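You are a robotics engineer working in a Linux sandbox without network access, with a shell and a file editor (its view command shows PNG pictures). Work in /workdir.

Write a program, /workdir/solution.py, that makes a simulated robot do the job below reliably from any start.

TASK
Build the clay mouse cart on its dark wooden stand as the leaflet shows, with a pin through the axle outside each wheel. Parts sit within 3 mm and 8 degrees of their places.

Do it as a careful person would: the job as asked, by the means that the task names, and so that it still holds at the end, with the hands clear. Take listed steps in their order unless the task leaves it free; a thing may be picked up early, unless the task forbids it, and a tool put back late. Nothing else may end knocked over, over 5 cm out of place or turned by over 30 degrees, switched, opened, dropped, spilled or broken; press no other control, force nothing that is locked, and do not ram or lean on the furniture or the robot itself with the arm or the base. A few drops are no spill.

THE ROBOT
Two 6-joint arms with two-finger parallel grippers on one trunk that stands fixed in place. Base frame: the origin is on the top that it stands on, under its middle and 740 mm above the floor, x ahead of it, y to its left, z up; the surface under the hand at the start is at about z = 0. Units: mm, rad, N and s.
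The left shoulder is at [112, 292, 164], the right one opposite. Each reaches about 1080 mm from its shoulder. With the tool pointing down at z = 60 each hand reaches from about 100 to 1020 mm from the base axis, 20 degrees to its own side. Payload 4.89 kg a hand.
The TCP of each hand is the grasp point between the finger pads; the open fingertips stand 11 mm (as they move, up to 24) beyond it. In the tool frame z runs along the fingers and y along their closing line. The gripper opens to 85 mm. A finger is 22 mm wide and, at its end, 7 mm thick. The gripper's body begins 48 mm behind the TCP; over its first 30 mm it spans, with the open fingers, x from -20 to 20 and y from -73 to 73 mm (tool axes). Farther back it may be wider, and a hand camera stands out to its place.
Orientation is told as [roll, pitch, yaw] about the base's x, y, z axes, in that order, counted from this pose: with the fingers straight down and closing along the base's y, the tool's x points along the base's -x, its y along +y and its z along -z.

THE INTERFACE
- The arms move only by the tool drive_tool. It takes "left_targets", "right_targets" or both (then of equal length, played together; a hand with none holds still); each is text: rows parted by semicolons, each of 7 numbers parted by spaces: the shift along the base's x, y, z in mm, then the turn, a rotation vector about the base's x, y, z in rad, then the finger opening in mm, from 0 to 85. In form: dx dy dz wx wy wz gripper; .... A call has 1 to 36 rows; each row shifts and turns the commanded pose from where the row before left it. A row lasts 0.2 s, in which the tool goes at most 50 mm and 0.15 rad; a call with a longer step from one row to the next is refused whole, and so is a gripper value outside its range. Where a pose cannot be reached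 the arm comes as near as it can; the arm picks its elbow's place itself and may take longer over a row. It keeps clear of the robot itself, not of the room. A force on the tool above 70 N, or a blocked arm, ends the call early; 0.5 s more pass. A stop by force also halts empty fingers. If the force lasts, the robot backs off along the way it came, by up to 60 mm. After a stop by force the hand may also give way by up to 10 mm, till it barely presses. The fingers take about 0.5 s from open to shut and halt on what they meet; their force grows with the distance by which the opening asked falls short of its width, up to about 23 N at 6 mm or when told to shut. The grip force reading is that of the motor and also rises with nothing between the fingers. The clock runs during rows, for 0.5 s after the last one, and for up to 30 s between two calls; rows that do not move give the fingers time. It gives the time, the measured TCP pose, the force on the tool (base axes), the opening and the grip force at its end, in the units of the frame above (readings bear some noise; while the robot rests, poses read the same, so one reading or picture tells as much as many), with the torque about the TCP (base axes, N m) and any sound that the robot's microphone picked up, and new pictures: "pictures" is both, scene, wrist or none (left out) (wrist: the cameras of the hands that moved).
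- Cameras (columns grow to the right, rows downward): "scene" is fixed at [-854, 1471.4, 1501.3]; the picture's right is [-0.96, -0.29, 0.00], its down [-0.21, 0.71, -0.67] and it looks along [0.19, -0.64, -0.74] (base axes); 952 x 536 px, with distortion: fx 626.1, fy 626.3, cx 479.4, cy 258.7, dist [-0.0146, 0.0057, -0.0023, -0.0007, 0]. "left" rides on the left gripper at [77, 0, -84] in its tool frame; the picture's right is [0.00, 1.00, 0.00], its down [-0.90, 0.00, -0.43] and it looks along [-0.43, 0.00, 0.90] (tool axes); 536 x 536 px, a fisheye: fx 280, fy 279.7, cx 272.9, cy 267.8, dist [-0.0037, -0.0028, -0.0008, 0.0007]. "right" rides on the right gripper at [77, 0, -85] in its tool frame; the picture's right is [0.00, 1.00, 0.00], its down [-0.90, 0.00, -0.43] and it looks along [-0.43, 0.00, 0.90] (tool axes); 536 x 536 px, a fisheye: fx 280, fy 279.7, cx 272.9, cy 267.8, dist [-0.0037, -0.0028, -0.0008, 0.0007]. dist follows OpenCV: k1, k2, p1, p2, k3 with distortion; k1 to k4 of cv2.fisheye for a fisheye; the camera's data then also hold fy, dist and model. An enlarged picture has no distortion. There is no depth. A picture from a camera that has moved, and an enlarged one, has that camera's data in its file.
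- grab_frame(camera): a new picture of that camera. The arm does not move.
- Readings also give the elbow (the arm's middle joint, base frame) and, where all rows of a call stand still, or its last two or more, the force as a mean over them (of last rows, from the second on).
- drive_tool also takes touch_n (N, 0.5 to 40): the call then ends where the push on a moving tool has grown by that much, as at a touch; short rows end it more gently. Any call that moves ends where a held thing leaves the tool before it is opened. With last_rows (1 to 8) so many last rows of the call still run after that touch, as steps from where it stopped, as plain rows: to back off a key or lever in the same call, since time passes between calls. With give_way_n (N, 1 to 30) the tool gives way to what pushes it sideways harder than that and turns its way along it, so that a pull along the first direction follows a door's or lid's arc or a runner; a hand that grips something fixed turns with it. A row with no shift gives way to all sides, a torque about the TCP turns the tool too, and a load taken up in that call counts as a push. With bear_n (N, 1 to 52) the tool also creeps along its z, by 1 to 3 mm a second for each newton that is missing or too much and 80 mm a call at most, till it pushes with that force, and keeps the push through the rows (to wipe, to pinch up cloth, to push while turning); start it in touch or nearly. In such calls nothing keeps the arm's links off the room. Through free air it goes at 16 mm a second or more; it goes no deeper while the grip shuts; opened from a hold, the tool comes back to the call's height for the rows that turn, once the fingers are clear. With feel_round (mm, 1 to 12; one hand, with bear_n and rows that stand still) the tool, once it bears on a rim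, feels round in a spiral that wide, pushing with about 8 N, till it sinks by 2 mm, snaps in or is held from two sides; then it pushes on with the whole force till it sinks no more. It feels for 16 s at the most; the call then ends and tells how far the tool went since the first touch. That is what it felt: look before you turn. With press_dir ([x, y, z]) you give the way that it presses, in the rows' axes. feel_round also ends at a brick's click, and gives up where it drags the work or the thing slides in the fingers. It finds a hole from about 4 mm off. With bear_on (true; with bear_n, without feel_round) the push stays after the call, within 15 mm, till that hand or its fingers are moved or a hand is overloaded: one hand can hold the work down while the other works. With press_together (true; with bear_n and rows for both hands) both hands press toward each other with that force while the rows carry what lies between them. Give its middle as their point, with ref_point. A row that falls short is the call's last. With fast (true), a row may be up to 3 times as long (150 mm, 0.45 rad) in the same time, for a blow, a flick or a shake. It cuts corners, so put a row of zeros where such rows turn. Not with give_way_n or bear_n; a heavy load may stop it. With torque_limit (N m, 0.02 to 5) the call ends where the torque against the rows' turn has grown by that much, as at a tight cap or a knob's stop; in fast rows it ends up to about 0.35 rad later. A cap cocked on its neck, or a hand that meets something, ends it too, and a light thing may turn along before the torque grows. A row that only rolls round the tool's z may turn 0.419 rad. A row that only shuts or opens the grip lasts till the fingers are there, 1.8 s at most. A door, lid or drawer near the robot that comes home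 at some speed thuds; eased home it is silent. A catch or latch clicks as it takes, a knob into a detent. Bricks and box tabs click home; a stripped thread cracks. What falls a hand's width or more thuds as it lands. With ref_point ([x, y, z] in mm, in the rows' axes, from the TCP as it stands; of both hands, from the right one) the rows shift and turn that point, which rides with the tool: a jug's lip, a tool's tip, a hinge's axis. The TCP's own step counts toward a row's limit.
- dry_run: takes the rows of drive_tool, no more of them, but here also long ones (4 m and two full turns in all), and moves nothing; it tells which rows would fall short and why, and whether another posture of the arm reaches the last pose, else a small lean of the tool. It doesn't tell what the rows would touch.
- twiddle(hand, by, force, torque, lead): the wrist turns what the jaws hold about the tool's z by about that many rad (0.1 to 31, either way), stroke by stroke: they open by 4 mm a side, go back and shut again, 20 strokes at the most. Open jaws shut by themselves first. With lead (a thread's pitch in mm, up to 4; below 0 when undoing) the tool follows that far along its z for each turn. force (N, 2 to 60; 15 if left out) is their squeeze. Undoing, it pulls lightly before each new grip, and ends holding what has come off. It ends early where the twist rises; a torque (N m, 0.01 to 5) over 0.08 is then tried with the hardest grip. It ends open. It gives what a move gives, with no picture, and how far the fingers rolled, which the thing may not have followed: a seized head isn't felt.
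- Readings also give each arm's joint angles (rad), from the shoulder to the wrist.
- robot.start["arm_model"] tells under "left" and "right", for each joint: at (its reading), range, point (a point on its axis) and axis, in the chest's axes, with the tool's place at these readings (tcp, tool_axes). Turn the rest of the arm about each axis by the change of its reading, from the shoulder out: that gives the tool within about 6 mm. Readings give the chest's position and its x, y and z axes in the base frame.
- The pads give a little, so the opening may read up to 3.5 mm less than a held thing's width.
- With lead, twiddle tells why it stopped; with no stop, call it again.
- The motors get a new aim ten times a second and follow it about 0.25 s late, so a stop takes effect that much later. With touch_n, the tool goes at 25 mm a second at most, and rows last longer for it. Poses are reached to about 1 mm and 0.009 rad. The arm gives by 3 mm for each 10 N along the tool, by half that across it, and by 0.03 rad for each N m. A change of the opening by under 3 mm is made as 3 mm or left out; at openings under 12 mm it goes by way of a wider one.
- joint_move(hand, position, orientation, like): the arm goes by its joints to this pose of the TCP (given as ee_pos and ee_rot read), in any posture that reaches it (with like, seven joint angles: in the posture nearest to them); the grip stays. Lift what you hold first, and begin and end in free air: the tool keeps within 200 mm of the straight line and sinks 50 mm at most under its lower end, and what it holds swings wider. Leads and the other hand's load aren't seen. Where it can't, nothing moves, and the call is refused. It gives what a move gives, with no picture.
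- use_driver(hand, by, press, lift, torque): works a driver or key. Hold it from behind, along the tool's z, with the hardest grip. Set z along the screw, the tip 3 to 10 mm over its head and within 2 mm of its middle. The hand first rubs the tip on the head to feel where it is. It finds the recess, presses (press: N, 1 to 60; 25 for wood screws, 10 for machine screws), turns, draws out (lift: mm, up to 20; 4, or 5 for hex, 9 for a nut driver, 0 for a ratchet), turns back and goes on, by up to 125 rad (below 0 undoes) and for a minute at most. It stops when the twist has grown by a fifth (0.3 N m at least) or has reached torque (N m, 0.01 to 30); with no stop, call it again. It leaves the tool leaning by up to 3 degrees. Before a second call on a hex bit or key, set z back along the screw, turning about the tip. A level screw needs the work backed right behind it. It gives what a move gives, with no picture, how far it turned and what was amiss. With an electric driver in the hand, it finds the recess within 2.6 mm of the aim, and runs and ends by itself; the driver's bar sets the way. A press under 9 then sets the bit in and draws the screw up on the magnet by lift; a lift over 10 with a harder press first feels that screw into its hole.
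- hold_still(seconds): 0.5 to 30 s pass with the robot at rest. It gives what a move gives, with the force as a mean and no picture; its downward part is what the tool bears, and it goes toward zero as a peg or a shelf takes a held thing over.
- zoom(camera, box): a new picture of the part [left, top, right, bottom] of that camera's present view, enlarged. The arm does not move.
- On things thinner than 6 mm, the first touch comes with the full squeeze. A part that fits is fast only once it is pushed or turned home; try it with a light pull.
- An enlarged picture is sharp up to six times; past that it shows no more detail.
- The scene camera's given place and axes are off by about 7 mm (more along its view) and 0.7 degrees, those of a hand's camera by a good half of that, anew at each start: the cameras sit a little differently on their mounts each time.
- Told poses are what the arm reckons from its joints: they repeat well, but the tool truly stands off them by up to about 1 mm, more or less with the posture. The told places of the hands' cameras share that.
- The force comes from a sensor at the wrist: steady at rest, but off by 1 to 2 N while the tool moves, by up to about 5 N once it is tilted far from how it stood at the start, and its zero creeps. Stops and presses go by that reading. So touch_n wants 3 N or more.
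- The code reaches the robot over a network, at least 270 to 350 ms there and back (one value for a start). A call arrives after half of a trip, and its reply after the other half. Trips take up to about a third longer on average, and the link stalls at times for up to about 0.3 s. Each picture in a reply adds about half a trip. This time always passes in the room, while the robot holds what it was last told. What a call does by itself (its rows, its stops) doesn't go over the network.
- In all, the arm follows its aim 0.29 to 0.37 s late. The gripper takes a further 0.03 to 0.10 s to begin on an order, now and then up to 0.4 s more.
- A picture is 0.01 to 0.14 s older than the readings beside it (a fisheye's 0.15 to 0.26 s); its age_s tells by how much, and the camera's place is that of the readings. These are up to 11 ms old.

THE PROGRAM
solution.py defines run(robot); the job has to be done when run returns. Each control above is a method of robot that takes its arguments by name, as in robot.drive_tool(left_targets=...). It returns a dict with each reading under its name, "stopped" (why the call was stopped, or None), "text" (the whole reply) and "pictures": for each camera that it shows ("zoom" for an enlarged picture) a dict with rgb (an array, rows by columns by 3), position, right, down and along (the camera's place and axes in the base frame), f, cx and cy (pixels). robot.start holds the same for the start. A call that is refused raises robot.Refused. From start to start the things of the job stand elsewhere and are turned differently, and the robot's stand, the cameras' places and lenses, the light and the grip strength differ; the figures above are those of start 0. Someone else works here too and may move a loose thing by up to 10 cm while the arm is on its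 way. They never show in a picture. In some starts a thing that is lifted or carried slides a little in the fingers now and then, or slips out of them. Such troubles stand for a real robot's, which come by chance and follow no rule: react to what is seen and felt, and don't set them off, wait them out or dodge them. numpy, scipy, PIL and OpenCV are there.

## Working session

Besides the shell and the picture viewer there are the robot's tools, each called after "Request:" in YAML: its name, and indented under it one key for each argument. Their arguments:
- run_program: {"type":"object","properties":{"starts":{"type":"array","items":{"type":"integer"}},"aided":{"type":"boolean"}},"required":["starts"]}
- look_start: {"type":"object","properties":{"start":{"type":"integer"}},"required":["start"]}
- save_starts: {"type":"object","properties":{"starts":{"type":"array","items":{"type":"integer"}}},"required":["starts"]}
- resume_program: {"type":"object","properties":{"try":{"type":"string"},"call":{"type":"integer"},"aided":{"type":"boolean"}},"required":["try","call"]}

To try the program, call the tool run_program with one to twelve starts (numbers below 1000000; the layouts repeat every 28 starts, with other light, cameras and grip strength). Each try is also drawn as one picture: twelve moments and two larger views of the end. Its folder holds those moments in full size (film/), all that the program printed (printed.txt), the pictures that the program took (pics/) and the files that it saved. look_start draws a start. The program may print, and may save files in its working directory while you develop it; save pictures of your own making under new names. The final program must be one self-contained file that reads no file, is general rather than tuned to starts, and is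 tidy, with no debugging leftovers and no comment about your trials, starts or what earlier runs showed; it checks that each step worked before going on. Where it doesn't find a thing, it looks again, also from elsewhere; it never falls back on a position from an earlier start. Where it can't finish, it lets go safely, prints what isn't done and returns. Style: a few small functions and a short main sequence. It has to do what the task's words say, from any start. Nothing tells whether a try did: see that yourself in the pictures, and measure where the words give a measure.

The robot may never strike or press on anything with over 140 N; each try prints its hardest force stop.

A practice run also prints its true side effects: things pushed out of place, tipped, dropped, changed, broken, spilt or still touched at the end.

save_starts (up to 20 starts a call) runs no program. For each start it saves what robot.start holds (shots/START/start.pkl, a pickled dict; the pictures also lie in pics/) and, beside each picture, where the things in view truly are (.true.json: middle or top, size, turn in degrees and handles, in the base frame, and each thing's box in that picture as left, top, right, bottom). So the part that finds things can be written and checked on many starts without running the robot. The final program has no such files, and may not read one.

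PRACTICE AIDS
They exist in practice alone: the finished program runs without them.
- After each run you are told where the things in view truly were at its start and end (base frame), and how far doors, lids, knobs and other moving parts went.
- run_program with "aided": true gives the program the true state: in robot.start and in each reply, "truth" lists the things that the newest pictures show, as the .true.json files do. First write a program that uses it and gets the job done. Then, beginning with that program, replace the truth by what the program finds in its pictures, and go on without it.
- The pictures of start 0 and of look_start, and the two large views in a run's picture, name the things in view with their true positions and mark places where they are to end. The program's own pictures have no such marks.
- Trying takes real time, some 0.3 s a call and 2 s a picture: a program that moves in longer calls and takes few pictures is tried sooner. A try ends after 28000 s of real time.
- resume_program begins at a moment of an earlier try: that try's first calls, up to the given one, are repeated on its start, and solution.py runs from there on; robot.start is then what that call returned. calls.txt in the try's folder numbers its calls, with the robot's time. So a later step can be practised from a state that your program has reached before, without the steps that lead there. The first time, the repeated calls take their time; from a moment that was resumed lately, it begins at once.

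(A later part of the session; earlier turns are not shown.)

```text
seen pin [459.7 -39.9  97. ] 114 0.13
seen pin [432.   -3.9 -12.1] 55 0.03
seen pin [429.2   2.8 -20.5] 0 0.02
seen pin [429.3   2.6 -20.4] 0 0.02
seen pin [429.3   2.8 -20.4] 0 0.0
seen pin [429.5   2.8 -20.5] 0 0.0
seen pin [429.7   2.7 -20.5] 0 0.0
seen parasol [450.4 -76.9  32.5] 89 0.42
seen parasol [452.3 -76.1  34.4] 86 0.41
seen parasol [456.5 -75.3  21.5] 71 0.39
seen parasol [455.4 -76.1  22.9] 71 0.37
seen parasol [455.7 -76.5  23.8] 71 0.37
seen parasol [452.9 -85.1  38.9] 91 0.37
seen parasol [450.3 -74.6  38.1] 90 0.36
seen parasol [451.6 -83.9  39.3] 90 0.32
seen parasol [452.  -84.7  36.7] 90 0.31
seen parasol [457.  -84.8  21.8] 70 0.3
seen parasol [457.7 -84.6  21.5] 70 0.28
seen parasol [456.6 -84.5  22. ] 70 0.27
seen parasol [453.3 -77.2  47.6] 110 0.24
seen parasol [453.2 -75.7  51.9] 110 0.23
seen parasol [454.4 -67.8  51. ] 112 0.23
seen parasol [456.6 -83.9  46.7] 111 0.21
seen parasol [511.4 -75.8  45. ] 110 0.2
seen parasol [506.6 -70.6  56.5] 136 0.16
seen body [298.4 436.5  46.2] 1 0.4
seen body [298.2 437.1  45.6] 1 0.39
seen body [298.1 437.1  44.8] 0 0.38
seen body [290.8 462.3  15.7] 151 0.32
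seen body [294.4 457.5  26.2] 151 0.29
seen body [297.5 462.8  11.7] 180 0.28
seen body [298.5 441.9  15.3] 179 0.27
seen body [298.6 435.7  24.7] 178 0.26
seen body [297.5 457.7  23.9] 178 0.26
seen body [298.3 455.3  45.9] 0 0.23
seen body [305.4 435.7  27.8] 150 0.23
seen body [302.4 457.2  24.7] 178 0.23
seen body [289.7 434.7  22.2] 151 0.23
seen body [295.4 437.6  45.1] 1 0.22
seen body [296.  437.7  44.4] 1 0.22
seen body [295.8 436.7  46.4] 1 0.22
seen body [297.9 455.1  45.5] 0 0.22
seen body [297.6 455.2  45.5] 1 0.22
seen wheel [359.9 315.4  40. ] 90 0.89
seen wheel [255.1 315.2  40.2] 90 0.88
seen pin [448.3 310.3  41.4] 0 0.86
seen pin [448.3 365.3  41.5] 0 0.83
seen parasol [268.8 413.3  72.3] 134 0.22
seen parasol [263.8 409.9  47.6] 134 0.22
seen parasol [271.9 423.1  59.6] 137 0.22
seen parasol [272.9 402.8  69.5] 134 0.2
seen parasol [270.7 407.9  69.5] 135 0.2
seen parasol [274.3 416.6  53.5] 157 0.2
seen parasol [263.8 416.8  48.3] 135 0.19
seen parasol [281.2 408.   74.7] 157 0.19
seen parasol [276.8 398.6  66.7] 136 0.18
seen parasol [280.5 410.7  74.7] 157 0.18
seen parasol [272.2 417.4  60.5] 134 0.18








































10 135.5

start 13: the program ran to its end; ended at 155 s after 66 calls; force stops 0; side effects: none; picture: runs/008_start13/film.png
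truly, at the start (base frame, mm): wooden cart stand middle [301.0, 167.0, 35.0], turned -93.0 degrees; cart body middle [310.0, 505.0, 48.0], turned 122.0 degrees; green wheel middle [360.0, 319.0, 41.0], turned -179.0 degrees; yellow pin middle [449.0, 370.0, 42.0], turned -89.0 degrees; green wheel middle [359.0, 5.0, 41.0], turned -180.0 degrees; yellow pin middle [448.0, 10.0, 42.0], turned -90.0 degrees; green wheel middle [255.0, 318.0, 41.0], turned -179.0 degrees; yellow pin middle [449.0, 315.0, 42.0], turned -89.0 degrees; green wheel middle [254.0, 5.0, 41.0], turned -180.0 degrees; yellow pin middle [448.0, -45.0, 42.0], turned -90.0 degrees; red throne middle [203.0, -96.0, 38.0], turned 165.0 degrees; orange parasol middle [505.0, -73.0, 45.0], turned 136.0 degrees; leaflet middle [614.0, 137.0, 133.0], turned -95.0 degrees; parasol board middle [338.0, -65.0, 17.0], turned -90.0 degrees; cart body board middle [338.0, 429.0, 16.0], turned -89.0 degrees; cloth middle [326.0, 752.0, 26.0], its own corners [[323.0, 753.0, 1.0], [283.0, 845.0, 10.0], [275.0, 702.0, 16.0], [271.0, 649.0, 1.0]], 20% lying open
truly, at the end (base frame, mm): wooden cart stand middle [301.0, 167.0, 35.0], turned -93.0 degrees; cart body middle [310.0, 505.0, 48.0], turned 122.0 degrees; green wheel middle [360.0, 319.0, 41.0], turned -179.0 degrees; yellow pin middle [449.0, 370.0, 42.0], turned -89.0 degrees; green wheel middle [359.0, 5.0, 41.0], turned -180.0 degrees; yellow pin middle [448.0, 10.0, 42.0], turned -90.0 degrees; green wheel middle [255.0, 318.0, 41.0], turned -179.0 degrees; yellow pin middle [449.0, 315.0, 42.0], turned -89.0 degrees; green wheel middle [254.0, 5.0, 41.0], turned -180.0 degrees; yellow pin middle [448.0, -45.0, 42.0], turned -90.0 degrees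; red throne middle [203.0, -96.0, 38.0], turned 165.0 degrees; orange parasol middle [505.0, -73.0, 45.0], turned 136.0 degrees; cloth middle [326.0, 752.0, 26.0], its own corners [[323.0, 753.0, 1.0], [283.0, 845.0, 10.0], [275.0, 702.0, 16.0], [271.0, 649.0, 1.0]], 20% lying open; cart body board middle [338.0, 429.0, 16.0], turned -89.0 degrees; leaflet middle [515.0, -594.0, 513.0], turned -180.0 degrees; parasol board middle [338.0, -65.0, 17.0], turned -90.0 degrees
calibrate right 4 [301.2 166.8   1.7  -0.    0.  177.1] [ 2.2 -2.3 -0.4  0.2  0.3 -0.2] 0.95
calibrate left 4 [300.4 165.5   1.   -0.    0.  177.1] [ 0.6  0.8  2.4 -0.   0.1 -0.3] 0.97
leaflet [[521.0, -84.0, 0.0], [619.0, -89.0, 270.0], [714.0, -93.0, 0.0], [541.0, 372.0, 0.0], [638.0, 368.0, 270.0], [734.0, 363.0, 0.0]]
seen wheel [359.6   5.7  39.3] 90 0.78
seen wheel [254.3   5.5  38.9] 90 0.77
seen pin [448.5 -44.2  41.8] 0 0.83
seen pin [448.1  11.   40.8] 1 0.75
seen pin [422.3 -34.9  99.4] 1 0.24
seen pin [422.4 -34.8  98.5] 1 0.22
seen pin [422.3 -34.7  98.1] 1 0.21
seen pin [422.3 -34.7  97.7] 1 0.2
seen pin [428.6 -36.7 102.2] 45 0.18
seen pin [421.4 -37.6 108. ] 117 0.15
seen throne [203.1 -96.1  35.5] 1 0.89
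seen parasol [506.4 -72.   45.1] 118 0.77
  track pin [448.2 -44.8  13.6  -0.2   0.   63.7] by [-0.25 -0.55 -0.22] 0.81
  track pin [ 448.4    8.6   13.8    2.2   -0.7 -148.9] by [ 0.15 -2.9   0.92] 0.87
  track parasol [560.7 -69.4  74.1 173.1  61.7  -5.1] by [-0.53  0.3   0.22] 0.85
seen pin [447.    7.5  63.9] 118 0.11
seen pin [420.2   3.7   2.4] 56 0.03
  track throne [203.5 -95.9  10.3  -0.6   0.9  75.1] by [0.52 0.69 0.58] 0.96
seen wheel [252.9  15.4  20.8] 60 0.37
  track wheel [359.8   5.5  40.2 -94.7  86.2  -4.9] by [ 0.22 -0.21  0.98] 0.95
  track pin [447.9 -44.1  13.7   1.    0.1  63.4] by [-0.34  0.62  0.18] 0.81
  track pin [ 449.    10.9   13.7    0.4    0.3 -149.6] by [ 0.52  2.27 -0.1 ] 0.95
seen pin [417.1   1.6  99.6] 3 0.2
seen pin [416.8   1.4  98.9] 3 0.19
seen pin [417.2   1.6  99.3] 3 0.19
seen pin [417.    1.4  99.9] 3 0.18
seen pin [417.4   1.7  99. ] 2 0.18
seen pin [417.    1.5  99.9] 3 0.18
  track pin [448.9 -44.2  12.8  -0.6  -1.3  63.7] by [ 1.05 -0.07 -0.96] 0.76
  track pin [ 448.3    9.1   12.8    1.2   -0.2 -149.8] by [-0.65 -1.8  -0.83] 0.81
  track parasol [561.1 -69.5  73.6 176.7  62.3  -1.2] by [ 0.43 -0.16 -0.46] 0.75
seen body [310.2 504.1  46.4] 0 0.87
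seen wheel [360.6 318.1  39.9] 89 0.86
seen wheel [255.7 316.4  40.1] 90 0.82
seen pin [449.1 314.   40.9] 1 0.84
seen pin [448.5 369.   40.9] 1 0.82
  track body [299.4 497.2  28.4  -0.1   0.   32.4] by [0.61 0.42 0.43] 0.9








































12 154.2

start 15: the program ran to its end; ended at 144 s after 60 calls; force stops 0; side effects: none; picture: runs/008_start15/film.png
truly, at the start (base frame, mm): wooden cart stand middle [290.0, 152.0, 35.0], turned -84.0 degrees; cart body middle [391.0, 495.0, 48.0], turned 7.0 degrees; green wheel middle [312.0, 320.0, 41.0], turned -175.0 degrees; yellow pin middle [396.0, 378.0, 42.0], turned -85.0 degrees; green wheel middle [309.0, 5.0, 41.0], turned -180.0 degrees; yellow pin middle [398.0, 10.0, 42.0], turned -90.0 degrees; green wheel middle [208.0, 312.0, 41.0], turned -175.0 degrees; yellow pin middle [401.0, 323.0, 42.0], turned -85.0 degrees; green wheel middle [204.0, 5.0, 41.0], turned -180.0 degrees; yellow pin middle [398.0, -45.0, 42.0], turned -86.0 degrees; red throne middle [161.0, -93.0, 38.0], turned 18.0 degrees; orange parasol middle [427.0, -91.0, 29.0], turned -46.0 degrees; leaflet middle [556.0, 147.0, 133.0], turned -92.0 degrees; parasol board middle [288.0, -65.0, 17.0], turned -90.0 degrees; cart body board middle [282.0, 428.0, 16.0], turned -85.0 degrees; steel finger bowl middle [588.0, 820.0, 20.0], turned 90.0 degrees
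truly, at the end (base frame, mm): wooden cart stand middle [290.0, 152.0, 35.0], turned -84.0 degrees; cart body middle [391.0, 495.0, 48.0], turned 7.0 degrees; green wheel middle [312.0, 320.0, 41.0], turned -175.0 degrees; yellow pin middle [396.0, 378.0, 42.0], turned -85.0 degrees; green wheel middle [309.0, 5.0, 41.0], turned -180.0 degrees; yellow pin middle [398.0, 10.0, 42.0], turned -90.0 degrees; green wheel middle [208.0, 312.0, 41.0], turned -175.0 degrees; yellow pin middle [401.0, 323.0, 42.0], turned -85.0 degrees; green wheel middle [204.0, 5.0, 41.0], turned -180.0 degrees; yellow pin middle [398.0, -45.0, 42.0], turned -86.0 degrees; red throne middle [161.0, -93.0, 38.0], turned 18.0 degrees; orange parasol middle [427.0, -91.0, 29.0], turned -46.0 degrees; cart body board middle [282.0, 428.0, 16.0], turned -85.0 degrees; leaflet middle [465.0, -594.0, 513.0], turned -180.0 degrees; cloth middle [276.0, 752.0, 26.0], its own corners [[273.0, 753.0, 1.0], [233.0, 845.0, 10.0], [225.0, 702.0, 16.0], [221.0, 649.0, 1.0]], 20% lying open; parasol board middle [288.0, -65.0, 17.0], turned -90.0 degrees
  57.4] 132 0.3
seen parasol [ 595.4 -519.8   58.1] 133 0.26
seen parasol [ 596.6 -513.2   50.1] 111 0.25
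  track throne [160.7 -93.   11.   -0.2   0.3 -72.1] by [ 0.09 -0.07  0.51] 0.98
seen wheel [203.9   5.4  40.6] 89 0.83
  track wheel [ 309.     4.8   40.1  100.2   87.5 -170.1] by [-0.2  -0.17 -0.25] 0.95
  track pin [397.2 -44.7  13.6   0.7  -0.1  30.8] by [-0.07  0.66 -0.63] 0.88
  track pin [398.4  10.1  13.4  -0.9   0.2 116.6] by [ 0.14  0.11 -0.07] 0.93
seen pin [367.1   1.6  99.2] 3 0.19
seen pin [368.2   1.4  98.4] 4 0.18
seen pin [367.    1.2  98.7] 3 0.18
seen pin [367.5   1.6  99. ] 3 0.17
seen pin [367.4   1.4  99.7] 3 0.17
seen pin [368.    1.6  99.4] 3 0.14
  track pin [396.3 -45.4  13.3   0.2   1.7  32. ] by [-0.92 -0.62 -0.3 ] 0.85
  track pin [398.3  10.1  12.9  -0.5   0.4 117.1] by [-0.15 -0.04 -0.52] 0.9
seen parasol [427.4 -89.4  21.4] 70 0.43
seen parasol [425.2 -91.   18.4] 68 0.35
seen parasol [420.  -95.9  27.2] 88 0.27
seen parasol [423.6 -89.3  24.3] 68 0.26
seen parasol [463.5 -51.8  38.9] 110 0.23
seen parasol [429.7 -95.8  15.9] 68 0.23
seen parasol [414.7 -89.5  47.3] 90 0.22
seen parasol [429.4 -92.8  24.7] 68 0.21
seen parasol [433.  -95.3  20.6] 69 0.21
seen parasol [423.3 -94.2  43.9] 90 0.21
seen parasol [430.5 -97.8  36.5] 89 0.2
seen parasol [426.8 -90.3  46. ] 110 0.18
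seen parasol [436.  -96.3  21.5] 68 0.16
seen parasol [423.7 -83.1  51.2] 134 0.16
seen parasol [433.2 -94.7  45.4] 112 0.16
seen parasol [426.5 -81.7  16.2] 67 0.15
seen parasol [457.1 -45.9  40.5] 112 0.13
seen parasol [451.2 -47.6  66.5] 135 0.1
seen body [393.2 514.4  28.4] 149 0.23
seen body [392.5 523.3  16.2] 148 0.23
seen body [392.6 494.8  43.2] 2 0.23
seen body [391.7 495.1  41.5] 1 0.22
seen body [392.3 494.4  44.6] 0 0.22
seen body [389.2 524.8  10.4] 178 0.22
seen body [389.  495.4  41.7] 1 0.22
seen body [385.8 521.4  14.6] 179 0.21
seen body [398.  497.3  19.6] 150 0.21
seen body [394.8 514.3  32.9] 152 0.21
seen body [383.2 520.   17.1] 150 0.21
seen body [386.5 509.5  49.2] 1 0.21
seen body [387.3 509.4  49.9] 1 0.21
seen body [390.6 513.1  25.1] 179 0.2
seen body [390.  493.4  46.8] 1 0.2
seen body [391.1 495.7  43.3] 1 0.19
seen body [390.6 510.   49.4] 1 0.18
seen body [388.2 510.3  50. ] 1 0.17
seen wheel [312.9 321.5  40. ] 88 0.79
seen wheel [208.2 312.5  40.3] 89 0.78
seen pin [396.7 378.4  41. ] 1 0.85
seen pin [401.2 323.7  40.7] 0 0.8
seen parasol [414.8 487.3  -4.1] 68 0.16








































10 143.6

start 16: the program ran to its end; ended at 147 s after 66 calls; force stops 0; side effects: none; picture: runs/008_start16/film.png
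truly, at the start (base frame, mm): wooden cart stand middle [277.0, 143.0, 35.0], turned 92.0 degrees; cart body middle [296.0, 479.0, 48.0], turned -57.0 degrees; green wheel middle [338.0, 298.0, 41.0], turned 177.0 degrees; yellow pin middle [429.0, 343.0, 42.0], turned -93.0 degrees; green wheel middle [359.0, 5.0, 41.0], turned -180.0 degrees; yellow pin middle [448.0, 10.0, 42.0], turned -90.0 degrees; green wheel middle [233.0, 305.0, 41.0], turned 177.0 degrees; yellow pin middle [426.0, 288.0, 42.0], turned -93.0 degrees; green wheel middle [254.0, 5.0, 41.0], turned -180.0 degrees; yellow pin middle [448.0, -45.0, 42.0], turned -90.0 degrees; red throne middle [187.0, -49.0, 35.0], turned 83.0 degrees; orange parasol middle [273.0, -378.0, 46.0], turned 38.0 degrees; leaflet middle [618.0, 141.0, 133.0], turned -86.0 degrees; parasol board middle [338.0, -65.0, 17.0], turned -90.0 degrees; cloth middle [326.0, 752.0, 26.0], its own corners [[323.0, 753.0, 1.0], [283.0, 845.0, 10.0], [275.0, 702.0, 16.0], [271.0, 649.0, 1.0]], 20% lying open; cart body board middle [323.0, 409.0, 16.0], turned -93.0 degrees
truly, at the end (base frame, mm): wooden cart stand middle [277.0, 143.0, 35.0], turned 92.0 degrees; cart body middle [296.0, 479.0, 48.0], turned -57.0 degrees; green wheel middle [338.0, 298.0, 41.0], turned 177.0 degrees; yellow pin middle [429.0, 343.0, 42.0], turned -93.0 degrees; green wheel middle [359.0, 5.0, 41.0], turned -180.0 degrees; yellow pin middle [448.0, 10.0, 42.0], turned -90.0 degrees; green wheel middle [233.0, 305.0, 41.0], turned 177.0 degrees; yellow pin middle [426.0, 288.0, 42.0], turned -93.0 degrees; green wheel middle [254.0, 5.0, 41.0], turned -180.0 degrees; yellow pin middle [448.0, -45.0, 42.0], turned -90.0 degrees; red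 throne middle [187.0, -49.0, 35.0], turned 83.0 degrees; orange parasol middle [273.0, -378.0, 46.0], turned 38.0 degrees; cloth middle [326.0, 752.0, 26.0], its own corners [[323.0, 753.0, 1.0], [283.0, 845.0, 10.0], [275.0, 702.0, 16.0], [271.0, 649.0, 1.0]], 20% lying open; cart body board middle [323.0, 409.0, 16.0], turned -93.0 degrees; leaflet middle [515.0, -594.0, 513.0], turned -180.0 degrees; parasol board middle [338.0, -65.0, 17.0], turned -90.0 degrees
calibrate right 4 [ 277.1  142.7    1.6   -0.     0.  -177.9] [ 1.5  0.5  3.8 -0.3 -0.4 -0.6] 0.97
calibrate left 4 [ 276.9  141.8    1.2   -0.     0.  -178.3] [ 0.8 -3.   7.8 -0.2 -0.3  0. ] 0.95
leaflet [[560.0, -93.0, 0.0], [657.0, -82.0, 270.0], [753.0, -71.0, 0.0], [508.0, 361.0, 0.0], [606.0, 372.0, 270.0], [701.0, 383.0, 0.0]]
seen wheel [254.3   5.1  40.2] 89 0.79
seen wheel [359.1   5.2  40.2] 89 0.79
seen pin [447.7 -45.   41.2] 1 0.83
seen pin [448.   10.   41.1] 1 0.8
seen pin [422.5 -36.1  92.9] 2 0.23
seen pin [422.5 -35.9  92.9] 2 0.22
seen pin [422.6 -36.   92.9] 2 0.22
seen pin [422.7 -36.   93.6] 1 0.21
seen pin [422.6 -36.1  93.6] 1 0.19
seen throne [186.2 -48.8  33.3] 26 0.97
seen throne [207.9 -50.6  46.1] 94 0.31
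seen throne [209.1 -51.8  46.9] 101 0.28
seen throne [206.5 -47.9  55.2] 21 0.26
  track wheel [ 254.2    5.4   40.5   96.8   88.  -173.4] by [-0.13  0.24  0.31] 0.88
  track throne [197.5 -48.7  10.3   4.7 -24.5  -8.6] by [-0.16  0.62  0.19] 0.87
  track wheel [ 254.2    5.    40.3   93.1   85.6 -177.4] by [ 0.02 -0.37 -0.2 ] 0.94
  track throne [197.1 -49.   10.3   4.3 -24.5  -8.7] by [-0.36 -0.31 -0.06] 0.95
  track pin [447.8 -44.8  13.4  -0.3   0.2 136.7] by [-0.27  0.38  0.18] 0.81
  track pin [447.4   8.4  13.6  -1.5   1.   27.2] by [-0.86 -1.69  0.57] 0.86
seen body [296.5 478.9  46.3] 0 0.87
seen wheel [231.7 303.9  39.3] 92 0.84
seen wheel [336.7 297.   39.4] 92 0.84
seen pin [424.8 286.6  40.9] 1 0.83
seen pin [428.4 341.7  40.9] 1 0.82
seen parasol [241.  477.4  58.5] 111 0.25
seen parasol [257.3 417.1  34.6] 67 0.23
seen parasol [233.1 472.6  56.9] 113 0.22
seen parasol [248.2 481.4  58.1] 113 0.2
seen parasol [245.9 468.3  69.5] 134 0.17
seen parasol [250.9 472.7  71.1] 135 0.15
  track body [ 307.6  486.1   28.9   -0.     0.2 -147.9] by [-0.48  0.05  1.05] 0.78
seen parasol [245.9 481.4  28.6] 70 0.26
seen parasol [272.2 428.7  48.7] 89 0.24
seen parasol [241.1 481.8  49.2] 90 0.23
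seen parasol [263.4 424.3  45.3] 90 0.22
seen parasol [233.9 476.   45.9] 91 0.22
seen parasol [239.3 477.4  25.4] 69 0.22








































11 146.1

start 17: the program ran to its end; ended at 142 s after 66 calls; force stops 0; side effects: none; picture: runs/008_start17/film.png
truly, at the start (base frame, mm): wooden cart stand middle [344.0, 147.0, 35.0], turned -93.0 degrees; cart body middle [323.0, 440.0, 48.0], turned -76.0 degrees; green wheel middle [364.0, 311.0, 41.0], turned -176.0 degrees; yellow pin middle [449.0, 367.0, 42.0], turned -86.0 degrees; green wheel middle [352.0, 6.0, 41.0], turned 180.0 degrees; yellow pin middle [440.0, 11.0, 42.0], turned -90.0 degrees; green wheel middle [259.0, 303.0, 41.0], turned -176.0 degrees; yellow pin middle [452.0, 312.0, 42.0], turned -86.0 degrees; green wheel middle [247.0, 6.0, 41.0], turned 180.0 degrees; yellow pin middle [440.0, -44.0, 42.0], turned -90.0 degrees; red throne middle [278.0, -121.0, 38.0], turned -65.0 degrees; orange parasol middle [387.0, -53.0, 58.0], turned 41.0 degrees; cart body board middle [335.0, 419.0, 16.0], turned -86.0 degrees; leaflet middle [608.0, 186.0, 133.0], turned -92.0 degrees; parasol board middle [330.0, -64.0, 17.0], turned -90.0 degrees; cloth middle [326.0, 752.0, 26.0], its own corners [[323.0, 753.0, 1.0], [283.0, 845.0, 10.0], [275.0, 702.0, 16.0], [271.0, 649.0, 1.0]], 20% lying open
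truly, at the end (base frame, mm): wooden cart stand middle [344.0, 147.0, 35.0], turned -93.0 degrees; cart body middle [323.0, 440.0, 48.0], turned -76.0 degrees; green wheel middle [364.0, 311.0, 41.0], turned -176.0 degrees; yellow pin middle [449.0, 367.0, 42.0], turned -86.0 degrees; green wheel middle [352.0, 6.0, 41.0], turned 180.0 degrees; yellow pin middle [440.0, 11.0, 42.0], turned -90.0 degrees; green wheel middle [259.0, 303.0, 41.0], turned -176.0 degrees; yellow pin middle [452.0, 312.0, 42.0], turned -86.0 degrees; green wheel middle [247.0, 6.0, 41.0], turned 180.0 degrees; yellow pin middle [440.0, -44.0, 42.0], turned -90.0 degrees; red throne middle [278.0, -121.0, 38.0], turned -65.0 degrees; orange parasol middle [387.0, -53.0, 58.0], turned 41.0 degrees; cart body board middle [335.0, 419.0, 16.0], turned -86.0 degrees; cloth middle [326.0, 752.0, 26.0], its own corners [[323.0, 753.0, 1.0], [283.0, 845.0, 10.0], [275.0, 702.0, 16.0], [271.0, 649.0, 1.0]], 20% lying open; leaflet middle [515.0, -594.0, 513.0], turned -180.0 degrees; parasol board middle [330.0, -64.0, 17.0], turned -90.0 degrees
calibrate right 4 [364.7 145.    1.2  -0.    0.  177.3] [ 1.8 -3.4 14.3 -0.2  0.2  0.3] 0.48
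calibrate right 4 [343.6 146.    2.2  -0.    0.  177.3] [ 1.7 -2.  13.3 -0.1  0.2  0.2] 0.98
calibrate left 4 [343.8 146.    2.   -0.    0.  177.2] [ 0.9  0.4  1.3  0.2 -0.1  0.3] 0.99
leaflet [[537.0, -73.0, 0.0], [634.0, -76.0, 270.0], [730.0, -80.0, 0.0], [553.0, 409.0, 0.0], [651.0, 406.0, 270.0], [747.0, 402.0, 0.0]]
seen wheel [246.8   6.4  40.7] 89 0.84
seen wheel [352.    5.9  40.8] 90 0.76
seen pin [440.4 -44.3  41.5] 0 0.86
seen pin [440.6  10.5  41.4] 1 0.85
seen pin [416.4 -36.4  93.6] 1 0.26
seen pin [416.3 -36.5  93.8] 1 0.25
seen pin [416.4 -36.4  94. ] 1 0.24
seen pin [416.2 -36.5  93.9] 0 0.24
seen pin [416.6 -36.   94. ] 2 0.23
seen pin [416.4 -36.2  94. ] 1 0.22
seen throne [ 278.4 -121.1   37.3] 0 1.0
seen parasol [387.7 -53.5  57.3] 135 0.85
  track wheel [352.2   5.7  41.  -89.3  88.7   0.3] by [ 0.19 -0.15  0.15] 0.94
  track pin [ 440.6  -44.7   13.6    0.7    0.1 -176.5] by [-0.05 -0.31  0.06] 0.94
  track pin [ 441.    10.6   13.7    0.1    0.4 -167.4] by [0.08 0.31 0.37] 0.94
  track parasol [ 400.3  -96.   101.  -177.7   45.5  -70.5] by [ 0.42 -0.08  0.24] 0.88
  track throne [ 278.6 -120.9   11.1    0.4    0.2 -154.4] by [ 0.18  0.2  -0.41] 0.98
  track wheel [ 247.2    5.8   40.5   93.    86.4 -177.8] by [ 0.37 -0.57 -0.21] 0.91
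  track pin [ 440.7  -44.4   13.9    0.     0.  -177. ] by [0.06 0.3  0.38] 0.88
  track pin [ 440.6   10.2   14.5    0.3   -0.4 -168.1] by [-0.39 -0.4   0.76] 0.94
  track parasol [ 400.6  -96.3  100.7 -176.    45.6  -68.2] by [ 0.23 -0.29 -0.29] 0.82
seen body [323.4 439.   47.8] 0 0.9
seen wheel [364.  309.8  41.1] 91 0.83
seen wheel [259.3 302.6  41.3] 91 0.83
seen pin [448.8 365.8  41.9] 1 0.84
seen pin [452.4 311.   42.2] 1 0.83
  track body [ 336.5  442.4   29.     0.1   -0.1 -166.1] by [ 0.03  0.12 -0.26] 0.91
  track wheel [364.  309.7  40.8 -78.9  87.7  14.9] by [ 0.03 -0.07 -0.27] 0.94
  track pin [ 449.5  365.6   13.3    0.4   -0.  -151.9] by [ 0.64  0.04 -0.58] 0.93
  track pin [ 453.   311.    13.1   -0.4    0.2 -143.9] by [ 0.59  0.37 -1.12] 1.0








































12 141.2

start 18: the program ran to its end; ended at 133 s after 60 calls; force stops 0; side effects: none; picture: runs/008_start18/film.png
truly, at the start (base frame, mm): wooden cart stand middle [318.0, 167.0, 35.0], turned -83.0 degrees; cart body middle [338.0, 483.0, 48.0], turned -170.0 degrees; green wheel middle [359.0, 315.0, 41.0], turned -180.0 degrees; yellow pin middle [448.0, 365.0, 42.0], turned -90.0 degrees; green wheel middle [360.0, 8.0, 42.0], turned 4.0 degrees; yellow pin middle [451.0, 18.0, 42.0], turned -87.0 degrees; green wheel middle [254.0, 315.0, 41.0], turned -180.0 degrees; yellow pin middle [448.0, 310.0, 42.0], turned -90.0 degrees; green wheel middle [258.0, 2.0, 41.0], turned -177.0 degrees; yellow pin middle [454.0, -37.0, 42.0], turned -87.0 degrees; red throne middle [313.0, -95.0, 38.0], turned 173.0 degrees; orange parasol middle [353.0, -57.0, 56.0], turned 146.0 degrees; leaflet middle [630.0, 212.0, 133.0], turned -89.0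 degrees; parasol board middle [345.0, -63.0, 17.0], turned -87.0 degrees; cloth middle [326.0, 752.0, 26.0], its own corners [[323.0, 753.0, 1.0], [283.0, 845.0, 10.0], [275.0, 702.0, 16.0], [271.0, 649.0, 1.0]], 20% lying open; cart body board middle [338.0, 425.0, 16.0], turned -90.0 degrees
truly, at the end (base frame, mm): wooden cart stand middle [318.0, 167.0, 35.0], turned -83.0 degrees; cart body middle [338.0, 483.0, 48.0], turned -170.0 degrees; green wheel middle [359.0, 315.0, 41.0], turned -180.0 degrees; yellow pin middle [448.0, 365.0, 42.0], turned -90.0 degrees; green wheel middle [360.0, 8.0, 42.0], turned 4.0 degrees; yellow pin middle [451.0, 18.0, 42.0], turned -87.0 degrees; green wheel middle [254.0, 315.0, 41.0], turned -180.0 degrees; yellow pin middle [448.0, 310.0, 42.0], turned -90.0 degrees; green wheel middle [258.0, 2.0, 41.0], turned -177.0 degrees; yellow pin middle [454.0, -37.0, 42.0], turned -87.0 degrees; red throne middle [313.0, -95.0, 38.0], turned 173.0 degrees; orange parasol middle [353.0, -57.0, 56.0], turned 146.0 degrees; cart body board middle [338.0, 425.0, 16.0], turned -90.0 degrees; cloth middle [326.0, 752.0, 26.0], its own corners [[323.0, 753.0, 1.0], [283.0, 845.0, 10.0], [275.0, 702.0, 16.0], [271.0, 649.0, 1.0]], 20% lying open; leaflet middle [515.0, -594.0, 513.0], turned -180.0 degrees; parasol board middle [345.0, -63.0, 17.0], turned -87.0 degrees
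0.0], [658.0, -27.0, 270.0], [754.0, -22.0, 0.0], [536.0, 438.0, 0.0], [634.0, 443.0, 270.0], [730.0, 448.0, 0.0]]
seen wheel [258.    0.9  39.8] 91 0.76
seen wheel [360.5   7.1  39.4] 90 0.63
seen wheel [358.3   7.9  57.9] 91 0.24
seen wheel [357.2   7.7  58.4] 71 0.2
seen wheel [357.7   6.3  58.6] 90 0.2
seen pin [454.3 -36.8  40.8] 1 0.83
seen pin [451.4  18.3  40.1] 0 0.75
seen pin [426.5 -28.2  97.4] 2 0.22
seen pin [426.5 -28.1  97.4] 2 0.21
seen pin [426.5 -28.2  97.4] 2 0.21
seen pin [424.1 -32.5 106.2] 111 0.15
seen pin [430.8 -29.3 101.3] 51 0.1
seen throne [313.5 -95.9  36. ] 1 0.92
seen parasol [353.6 -58.2  55.3] 115 0.77
seen parasol [354.3  -6.3  29.1] 64 0.34
seen parasol [360.5  -3.2  26.7] 68 0.31
seen parasol [348.2  -5.3  31.9] 70 0.21
  track wheel [360.8   7.3  39.9 -94.3  86.9  -0.8] by [0.34 0.19 0.46] 0.84
  track pin [ 454.9  -36.7   12.8   -0.3   -0.  -118.9] by [ 0.62 -0.31 -0.06] 0.93
  track pin [450.6  18.4  11.9   1.3   0.6  45.6] by [-0.95  0.17 -0.14] 0.83
  track throne [314.1 -95.9  10.5  -0.4  -0.   83.1] by [0.34 0.09 0.38] 0.94
  track parasol [ 352.8 -114.5   81.6 -178.4   65.   -89.5] by [ 0.61 -0.02  0.19] 0.83
  track throne [314.5 -96.   10.9  -1.    0.4  83.2] by [ 0.38 -0.15  0.43] 0.88
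  track parasol [ 352.9 -114.5   81.7 -175.2   65.   -86. ] by [ 0.11 -0.03  0.11] 0.8
  track wheel [ 258.9    1.2   40.3   90.9   88.9 -176.1] by [0.89 0.32 0.52] 0.8
  track pin [ 455.8  -37.1   14.2    0.8    0.2 -119.7] by [ 0.84 -0.42  1.38] 0.97
  track pin [451.5  18.8  13.4   1.3  -0.9  46.1] by [0.86 0.4  1.47] 0.87
seen body [337.4 483.3  45.3] 1 0.55
seen body [337.2 483.3  45. ] 1 0.48
seen body [337.3 482.7  46.1] 1 0.48
seen body [342.7 487.7  22.1] 151 0.32
seen body [336.  486.6  19.4] 179 0.32
seen body [345.8 488.5  25.4] 150 0.32
seen body [342.7 491.6  17.9] 150 0.32
seen body [341.9 465.1  21.3] 178 0.31
seen body [341.1 464.3  47.2] 1 0.29
seen body [348.4 466.7  21.7] 151 0.29
seen body [337.6 487.5  23.3] 180 0.29
seen body [335.5 491.3  13.1] 179 0.28
seen body [340.3 464.8  47.1] 0 0.26
seen body [339.9 483.2  46.1] 1 0.26
seen body [341.6 467.7  43.1] 1 0.26
seen body [330.8 484.5  28.2] 150 0.25
seen body [338.9 483.7  42.6] 1 0.25
seen body [340.5 466.8  41. ] 1 0.23
seen body [298.  390.3 191.4] 150 0.1
seen wheel [254.9 315.1  40.7] 91 0.91
seen wheel [359.9 315.3  40.5] 91 0.89
seen pin [448.5 310.9  40.9] 0 0.85
seen pin [448.1 365.7  41.5] 1 0.8








































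11 132.2

start 20: the program ran to its end; ended at 139 s after 60 calls; force stops 0; side effects: none; picture: runs/008_start20/film.png
truly, at the start (base frame, mm): wooden cart stand middle [415.0, 115.0, 35.0], turned -97.0 degrees; cart body middle [284.0, 386.0, 48.0], turned 8.0 degrees; green wheel middle [409.0, 265.0, 41.0], turned 180.0 degrees; yellow pin middle [498.0, 315.0, 42.0], turned -90.0 degrees; green wheel middle [409.0, -45.0, 41.0], turned -180.0 degrees; yellow pin middle [498.0, -40.0, 42.0], turned -90.0 degrees; green wheel middle [304.0, 265.0, 41.0], turned 180.0 degrees; yellow pin middle [498.0, 260.0, 42.0], turned -90.0 degrees; green wheel middle [304.0, -45.0, 41.0], turned -180.0 degrees; yellow pin middle [498.0, -95.0, 42.0], turned -90.0 degrees; red throne middle [278.0, -115.0, 38.0], turned -12.0 degrees; orange parasol middle [601.0, -177.0, 46.0], turned -75.0 degrees; cart body board middle [388.0, 375.0, 16.0], turned -90.0 degrees; parasol board middle [388.0, -115.0, 17.0], turned -90.0 degrees; leaflet middle [654.0, 183.0, 133.0], turned -93.0 degrees; cloth middle [376.0, 702.0, 26.0], its own corners [[373.0, 703.0, 1.0], [333.0, 795.0, 10.0], [325.0, 652.0, 16.0], [321.0, 599.0, 1.0]], 20% lying open
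truly, at the end (base frame, mm): wooden cart stand middle [415.0, 115.0, 35.0], turned -97.0 degrees; cart body middle [284.0, 386.0, 48.0], turned 8.0 degrees; green wheel middle [409.0, 265.0, 41.0], turned 180.0 degrees; yellow pin middle [498.0, 315.0, 42.0], turned -90.0 degrees; green wheel middle [409.0, -45.0, 41.0], turned -180.0 degrees; yellow pin middle [498.0, -40.0, 42.0], turned -90.0 degrees; green wheel middle [304.0, 265.0, 41.0], turned 180.0 degrees; yellow pin middle [498.0, 260.0, 42.0], turned -90.0 degrees; green wheel middle [304.0, -45.0, 41.0], turned -180.0 degrees; yellow pin middle [498.0, -95.0, 42.0], turned -90.0 degrees; red throne middle [278.0, -115.0, 38.0], turned -12.0 degrees; orange parasol middle [601.0, -177.0, 46.0], turned -75.0 degrees; cart body board middle [388.0, 375.0, 16.0], turned -90.0 degrees; cloth middle [376.0, 702.0, 26.0], its own corners [[373.0, 703.0, 1.0], [333.0, 795.0, 10.0], [325.0, 652.0, 16.0], [321.0, 599.0, 1.0]], 20% lying open; parasol board middle [388.0, -115.0, 17.0], turned -90.0 degrees; leaflet middle [654.0, 183.0, 133.0], turned -93.0 degrees
calibrate right 4 [415.4 116.1   0.4  -0.    0.  172.9] [ 1.6  2.4  1.7  0.3 -0.2  0. ] 0.93
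calibrate left 4 [415.3 114.8   0.6   0.    0.  173.2] [-3.5  0.1  0.6 -0.   0.1 -0.3] 0.99
leaflet [[557.0, -52.0, 0.0], [655.0, -57.0, 270.0], [751.0, -62.0, 0.0], [582.0, 422.0, 0.0], [679.0, 417.0, 270.0], [775.0, 412.0, 0.0]]
  track stand [415.3 115.7  -0.3  -0.2  -0.1 173. ] by [-0.    0.99 -0.92] 0.97
seen wheel [304.4 -44.4  38.8] 90 0.76
seen wheel [409.3 -44.4  38.7] 90 0.71
seen pin [498.  -94.5  40. ] 1 0.83
seen pin [498.1 -39.2  39.8] 1 0.75
seen pin [462.5 -76.5  99.5] 2 0.24
seen pin [462.5 -76.5  99.4] 2 0.24
seen pin [462.7 -76.5 100.3] 3 0.23
seen pin [462.7 -76.4  99.2] 2 0.23
seen pin [462.6 -76.5 100.7] 2 0.22
seen pin [462.7 -76.4  99.1] 2 0.21
seen throne [ 277.8 -114.4   35.7] 1 0.96
seen parasol [ 601.7 -176.3   44.1] 134 0.91
seen parasol [ 581.5 -202.7  -17.6] 66 0.19
  track parasol [ 645.  -174.8   89.2  178.6   44.7   -0.2] by [-1.21  0.16  1.87] 0.82
  track wheel [304.6 -43.8  39.3  -3.7  89.5  86.2] by [0.22 0.6  0.48] 0.94
  track throne [ 278.2 -113.7    9.6   -0.8   -0.1 -101.5] by [ 0.21  0.59 -0.22] 0.86
  track wheel [ 304.7  -44.3   39.4  102.5   86.5 -167. ] by [ 0.01 -0.48  0.05] 0.92
  track throne [ 278.6 -114.1   10.2    0.8    0.1 -101.6] by [ 0.39 -0.32  0.61] 0.94
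  track pin [497.3 -94.5  12.2   0.5   0.5  47.8] by [-1.41 -0.07  0.27] 0.87
  track pin [498.  -39.5  12.3   0.1   0.2  16.4] by [-0.46 -0.18  0.47] 0.92
seen wheel [418.9 -42.8  53.6] 67 0.13
seen body [284.9 384.   46.3] 1 0.29
seen body [284.7 384.3  44.2] 1 0.28
seen body [283.8 384.3  43. ] 2 0.28
seen body [278.  381.1  23.4] 150 0.26
seen body [276.7 403.4  27. ] 150 0.24
seen body [282.4 407.7  12.2] 179 0.23
seen body [282.1 382.   27.4] 150 0.23
seen body [286.  382.5  18.8] 179 0.23
seen body [282.7 402.1  45.8] 0 0.23
seen body [278.3 407.5  13.7] 178 0.22
seen body [275.7 386.9  17.4] 148 0.22
seen body [282.6 383.9  46.7] 1 0.22
seen body [278.6 403.2  43.1] 1 0.21
seen body [282.7 384.6  46.3] 1 0.21
seen body [281.2 383.5  44.3] 1 0.2
seen body [278.  381.1  24.1] 149 0.2
seen body [280.  401.4  46.3] 1 0.2
seen body [279.6 402.7  43.6] 1 0.19
seen wheel [304.5 263.3  39.4] 93 0.76
seen wheel [409.4 263.7  39.8] 93 0.75
seen pin [497.7 315.4  40.5] 1 0.82
seen pin [498.  260.5  40.4] 1 0.81
seen pin [490.3 315.1  56.3] 110 0.31








































11 138.4

start 23: the program ran to its end; ended at 144 s after 66 calls; force stops 0; side effects: none; picture: runs/008_start23/film.png
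truly, at the start (base frame, mm): wooden cart stand middle [429.0, 117.0, 35.0], turned -93.0 degrees; cart body middle [310.0, 418.0, 48.0], turned 150.0 degrees; green wheel middle [412.0, 264.0, 41.0], turned -180.0 degrees; yellow pin middle [501.0, 314.0, 42.0], turned -90.0 degrees; green wheel middle [409.0, -45.0, 41.0], turned -180.0 degrees; yellow pin middle [498.0, -40.0, 42.0], turned -90.0 degrees; green wheel middle [307.0, 264.0, 41.0], turned -180.0 degrees; yellow pin middle [501.0, 259.0, 42.0], turned -90.0 degrees; green wheel middle [304.0, -45.0, 41.0], turned -180.0 degrees; yellow pin middle [498.0, -95.0, 42.0], turned -90.0 degrees; red throne middle [302.0, -98.0, 38.0], turned 106.0 degrees; orange parasol middle [330.0, -155.0, 58.0], turned 121.0 degrees; leaflet middle [657.0, 98.0, 133.0], turned -90.0 degrees; parasol board middle [388.0, -115.0, 17.0], turned -90.0 degrees; cart body board middle [391.0, 374.0, 16.0], turned -90.0 degrees; steel finger bowl middle [688.0, 770.0, 20.0], turned 90.0 degrees
truly, at the end (base frame, mm): wooden cart stand middle [429.0, 117.0, 35.0], turned -93.0 degrees; cart body middle [310.0, 418.0, 48.0], turned 150.0 degrees; green wheel middle [412.0, 264.0, 41.0], turned -180.0 degrees; yellow pin middle [501.0, 314.0, 42.0], turned -90.0 degrees; green wheel middle [409.0, -45.0, 41.0], turned -180.0 degrees; yellow pin middle [498.0, -40.0, 42.0], turned -90.0 degrees; green wheel middle [307.0, 264.0, 41.0], turned -180.0 degrees; yellow pin middle [501.0, 259.0, 42.0], turned -90.0 degrees; green wheel middle [304.0, -45.0, 41.0], turned -180.0 degrees; yellow pin middle [498.0, -95.0, 42.0], turned -90.0 degrees; red throne middle [302.0, -98.0, 38.0], turned 106.0 degrees; orange parasol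 middle [330.0, -155.0, 58.0], turned 121.0 degrees; cart body board middle [391.0, 374.0, 16.0], turned -90.0 degrees; cloth middle [376.0, 702.0, 26.0], its own corners [[373.0, 703.0, 1.0], [333.0, 795.0, 10.0], [325.0, 652.0, 16.0], [321.0, 599.0, 1.0]], 20% lying open; parasol board middle [388.0, -115.0, 17.0], turned -90.0 degrees; leaflet middle [565.0, -644.0, 513.0], turned -180.0 degrees
calibrate right 4 [429.2 115.8   0.8   0.   -0.  177.1] [-0.7 -3.3  1.4  0.   0.  -0.6] 0.93
calibrate left 4 [429.1 116.5   1.8   0.    0.  177.1] [-2.1  0.8 -5.3 -0.5  0.2  0.3] 0.97
leaflet [[581.0, -206.0, 0.0], [679.0, -214.0, 270.0], [774.0, -221.0, 0.0], [623.0, 329.0, 0.0], [721.0, 321.0, 270.0], [816.0, 314.0, 0.0]]
  track stand [428.8 115.7   0.2  -0.2  -0.1 177.1] by [-0.32 -0.87 -1.55] 0.94
seen wheel [304.4 -45.8  39.6] 89 0.76
seen wheel [409.3 -45.3  39.5] 87 0.76
seen pin [497.6 -96.   40.7] 0 0.87
seen pin [497.7 -41.   40.8] 1 0.86
seen pin [461.5 -78.3  94.7] 1 0.25
seen pin [461.3 -78.3  94.6] 1 0.25
seen pin [461.5 -78.4  94.6] 1 0.25
seen pin [461.3 -78.3  94.8] 2 0.23
seen pin [461.3 -78.3  94.9] 1 0.22
seen pin [461.4 -78.1  94.1] 1 0.22
seen throne [302.1 -99.3  36.5] 0 0.87
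seen parasol [ 330.5 -156.3   57.3] 136 0.71
seen parasol [599.7 -51.1  49.6] 66 0.11
seen parasol [584.6 -50.8  57.7] 69 0.1
seen parasol [ 589.3 -115.8   60.8] 73 0.1
seen parasol [ 597.4 -112.4   57.6] 72 0.1
seen parasol [577.7 -52.8  72.2] 89 0.07
seen parasol [575.4 -54.3  68.1] 88 0.07
  track throne [302.2 -99.2  10.9  -1.    0.3  15.9] by [0.17 0.2  0.23] 0.97
  track parasol [ 305.  -191.7  101.4 -174.6   44.6 -117.5] by [-0.9   0.37 -0.07] 0.89
  track wheel [ 304.6  -45.8   39.9   92.5   88.8 -177.5] by [0.2  0.   0.28] 0.91
  track wheel [409.5 -45.1  39.8  65.1  88.7 156.7] by [0.26 0.23 0.31] 0.94
  track throne [302.2 -98.9  10.4  -0.    0.6  15.7] by [-0.04  0.29 -0.44] 0.95
  track parasol [ 304.9 -191.8  101.  -173.7   44.7 -116.2] by [-0.1  -0.14 -0.4 ] 0.88
  track wheel [ 304.5  -46.1   40.2   94.2   84.7 -175.6] by [-0.1  -0.25  0.23] 0.94
  track throne [301.9 -99.1  10.7  -0.7   0.8  15.8] by [-0.25 -0.2   0.24] 0.94
  track pin [497.6 -95.8  12.    0.3  -0.9 178.6] by [-0.13  0.09 -0.71] 0.91
  track pin [498.4 -41.   12.4  -0.5  -0.2 -17. ] by [ 1.15 -0.01 -0.43] 0.91
seen body [310.6 418.4  47.4] 0 0.89
seen wheel [412.2 262.6  40.6] 94 0.75
seen wheel [307.3 262.6  40.3] 93 0.73
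seen pin [500.4 259.4  41.9] 0 0.83
seen pin [500.7 314.4  41.4] 0 0.82
  track body [303.8 406.7  28.9   0.1   0.1  60. ] by [ 0.09  0.03 -0.02] 0.91








































12 143.5

start 26: the program ran to its end; ended at 131 s after 60 calls; force stops 0; side effects: none; picture: runs/008_start26/film.png
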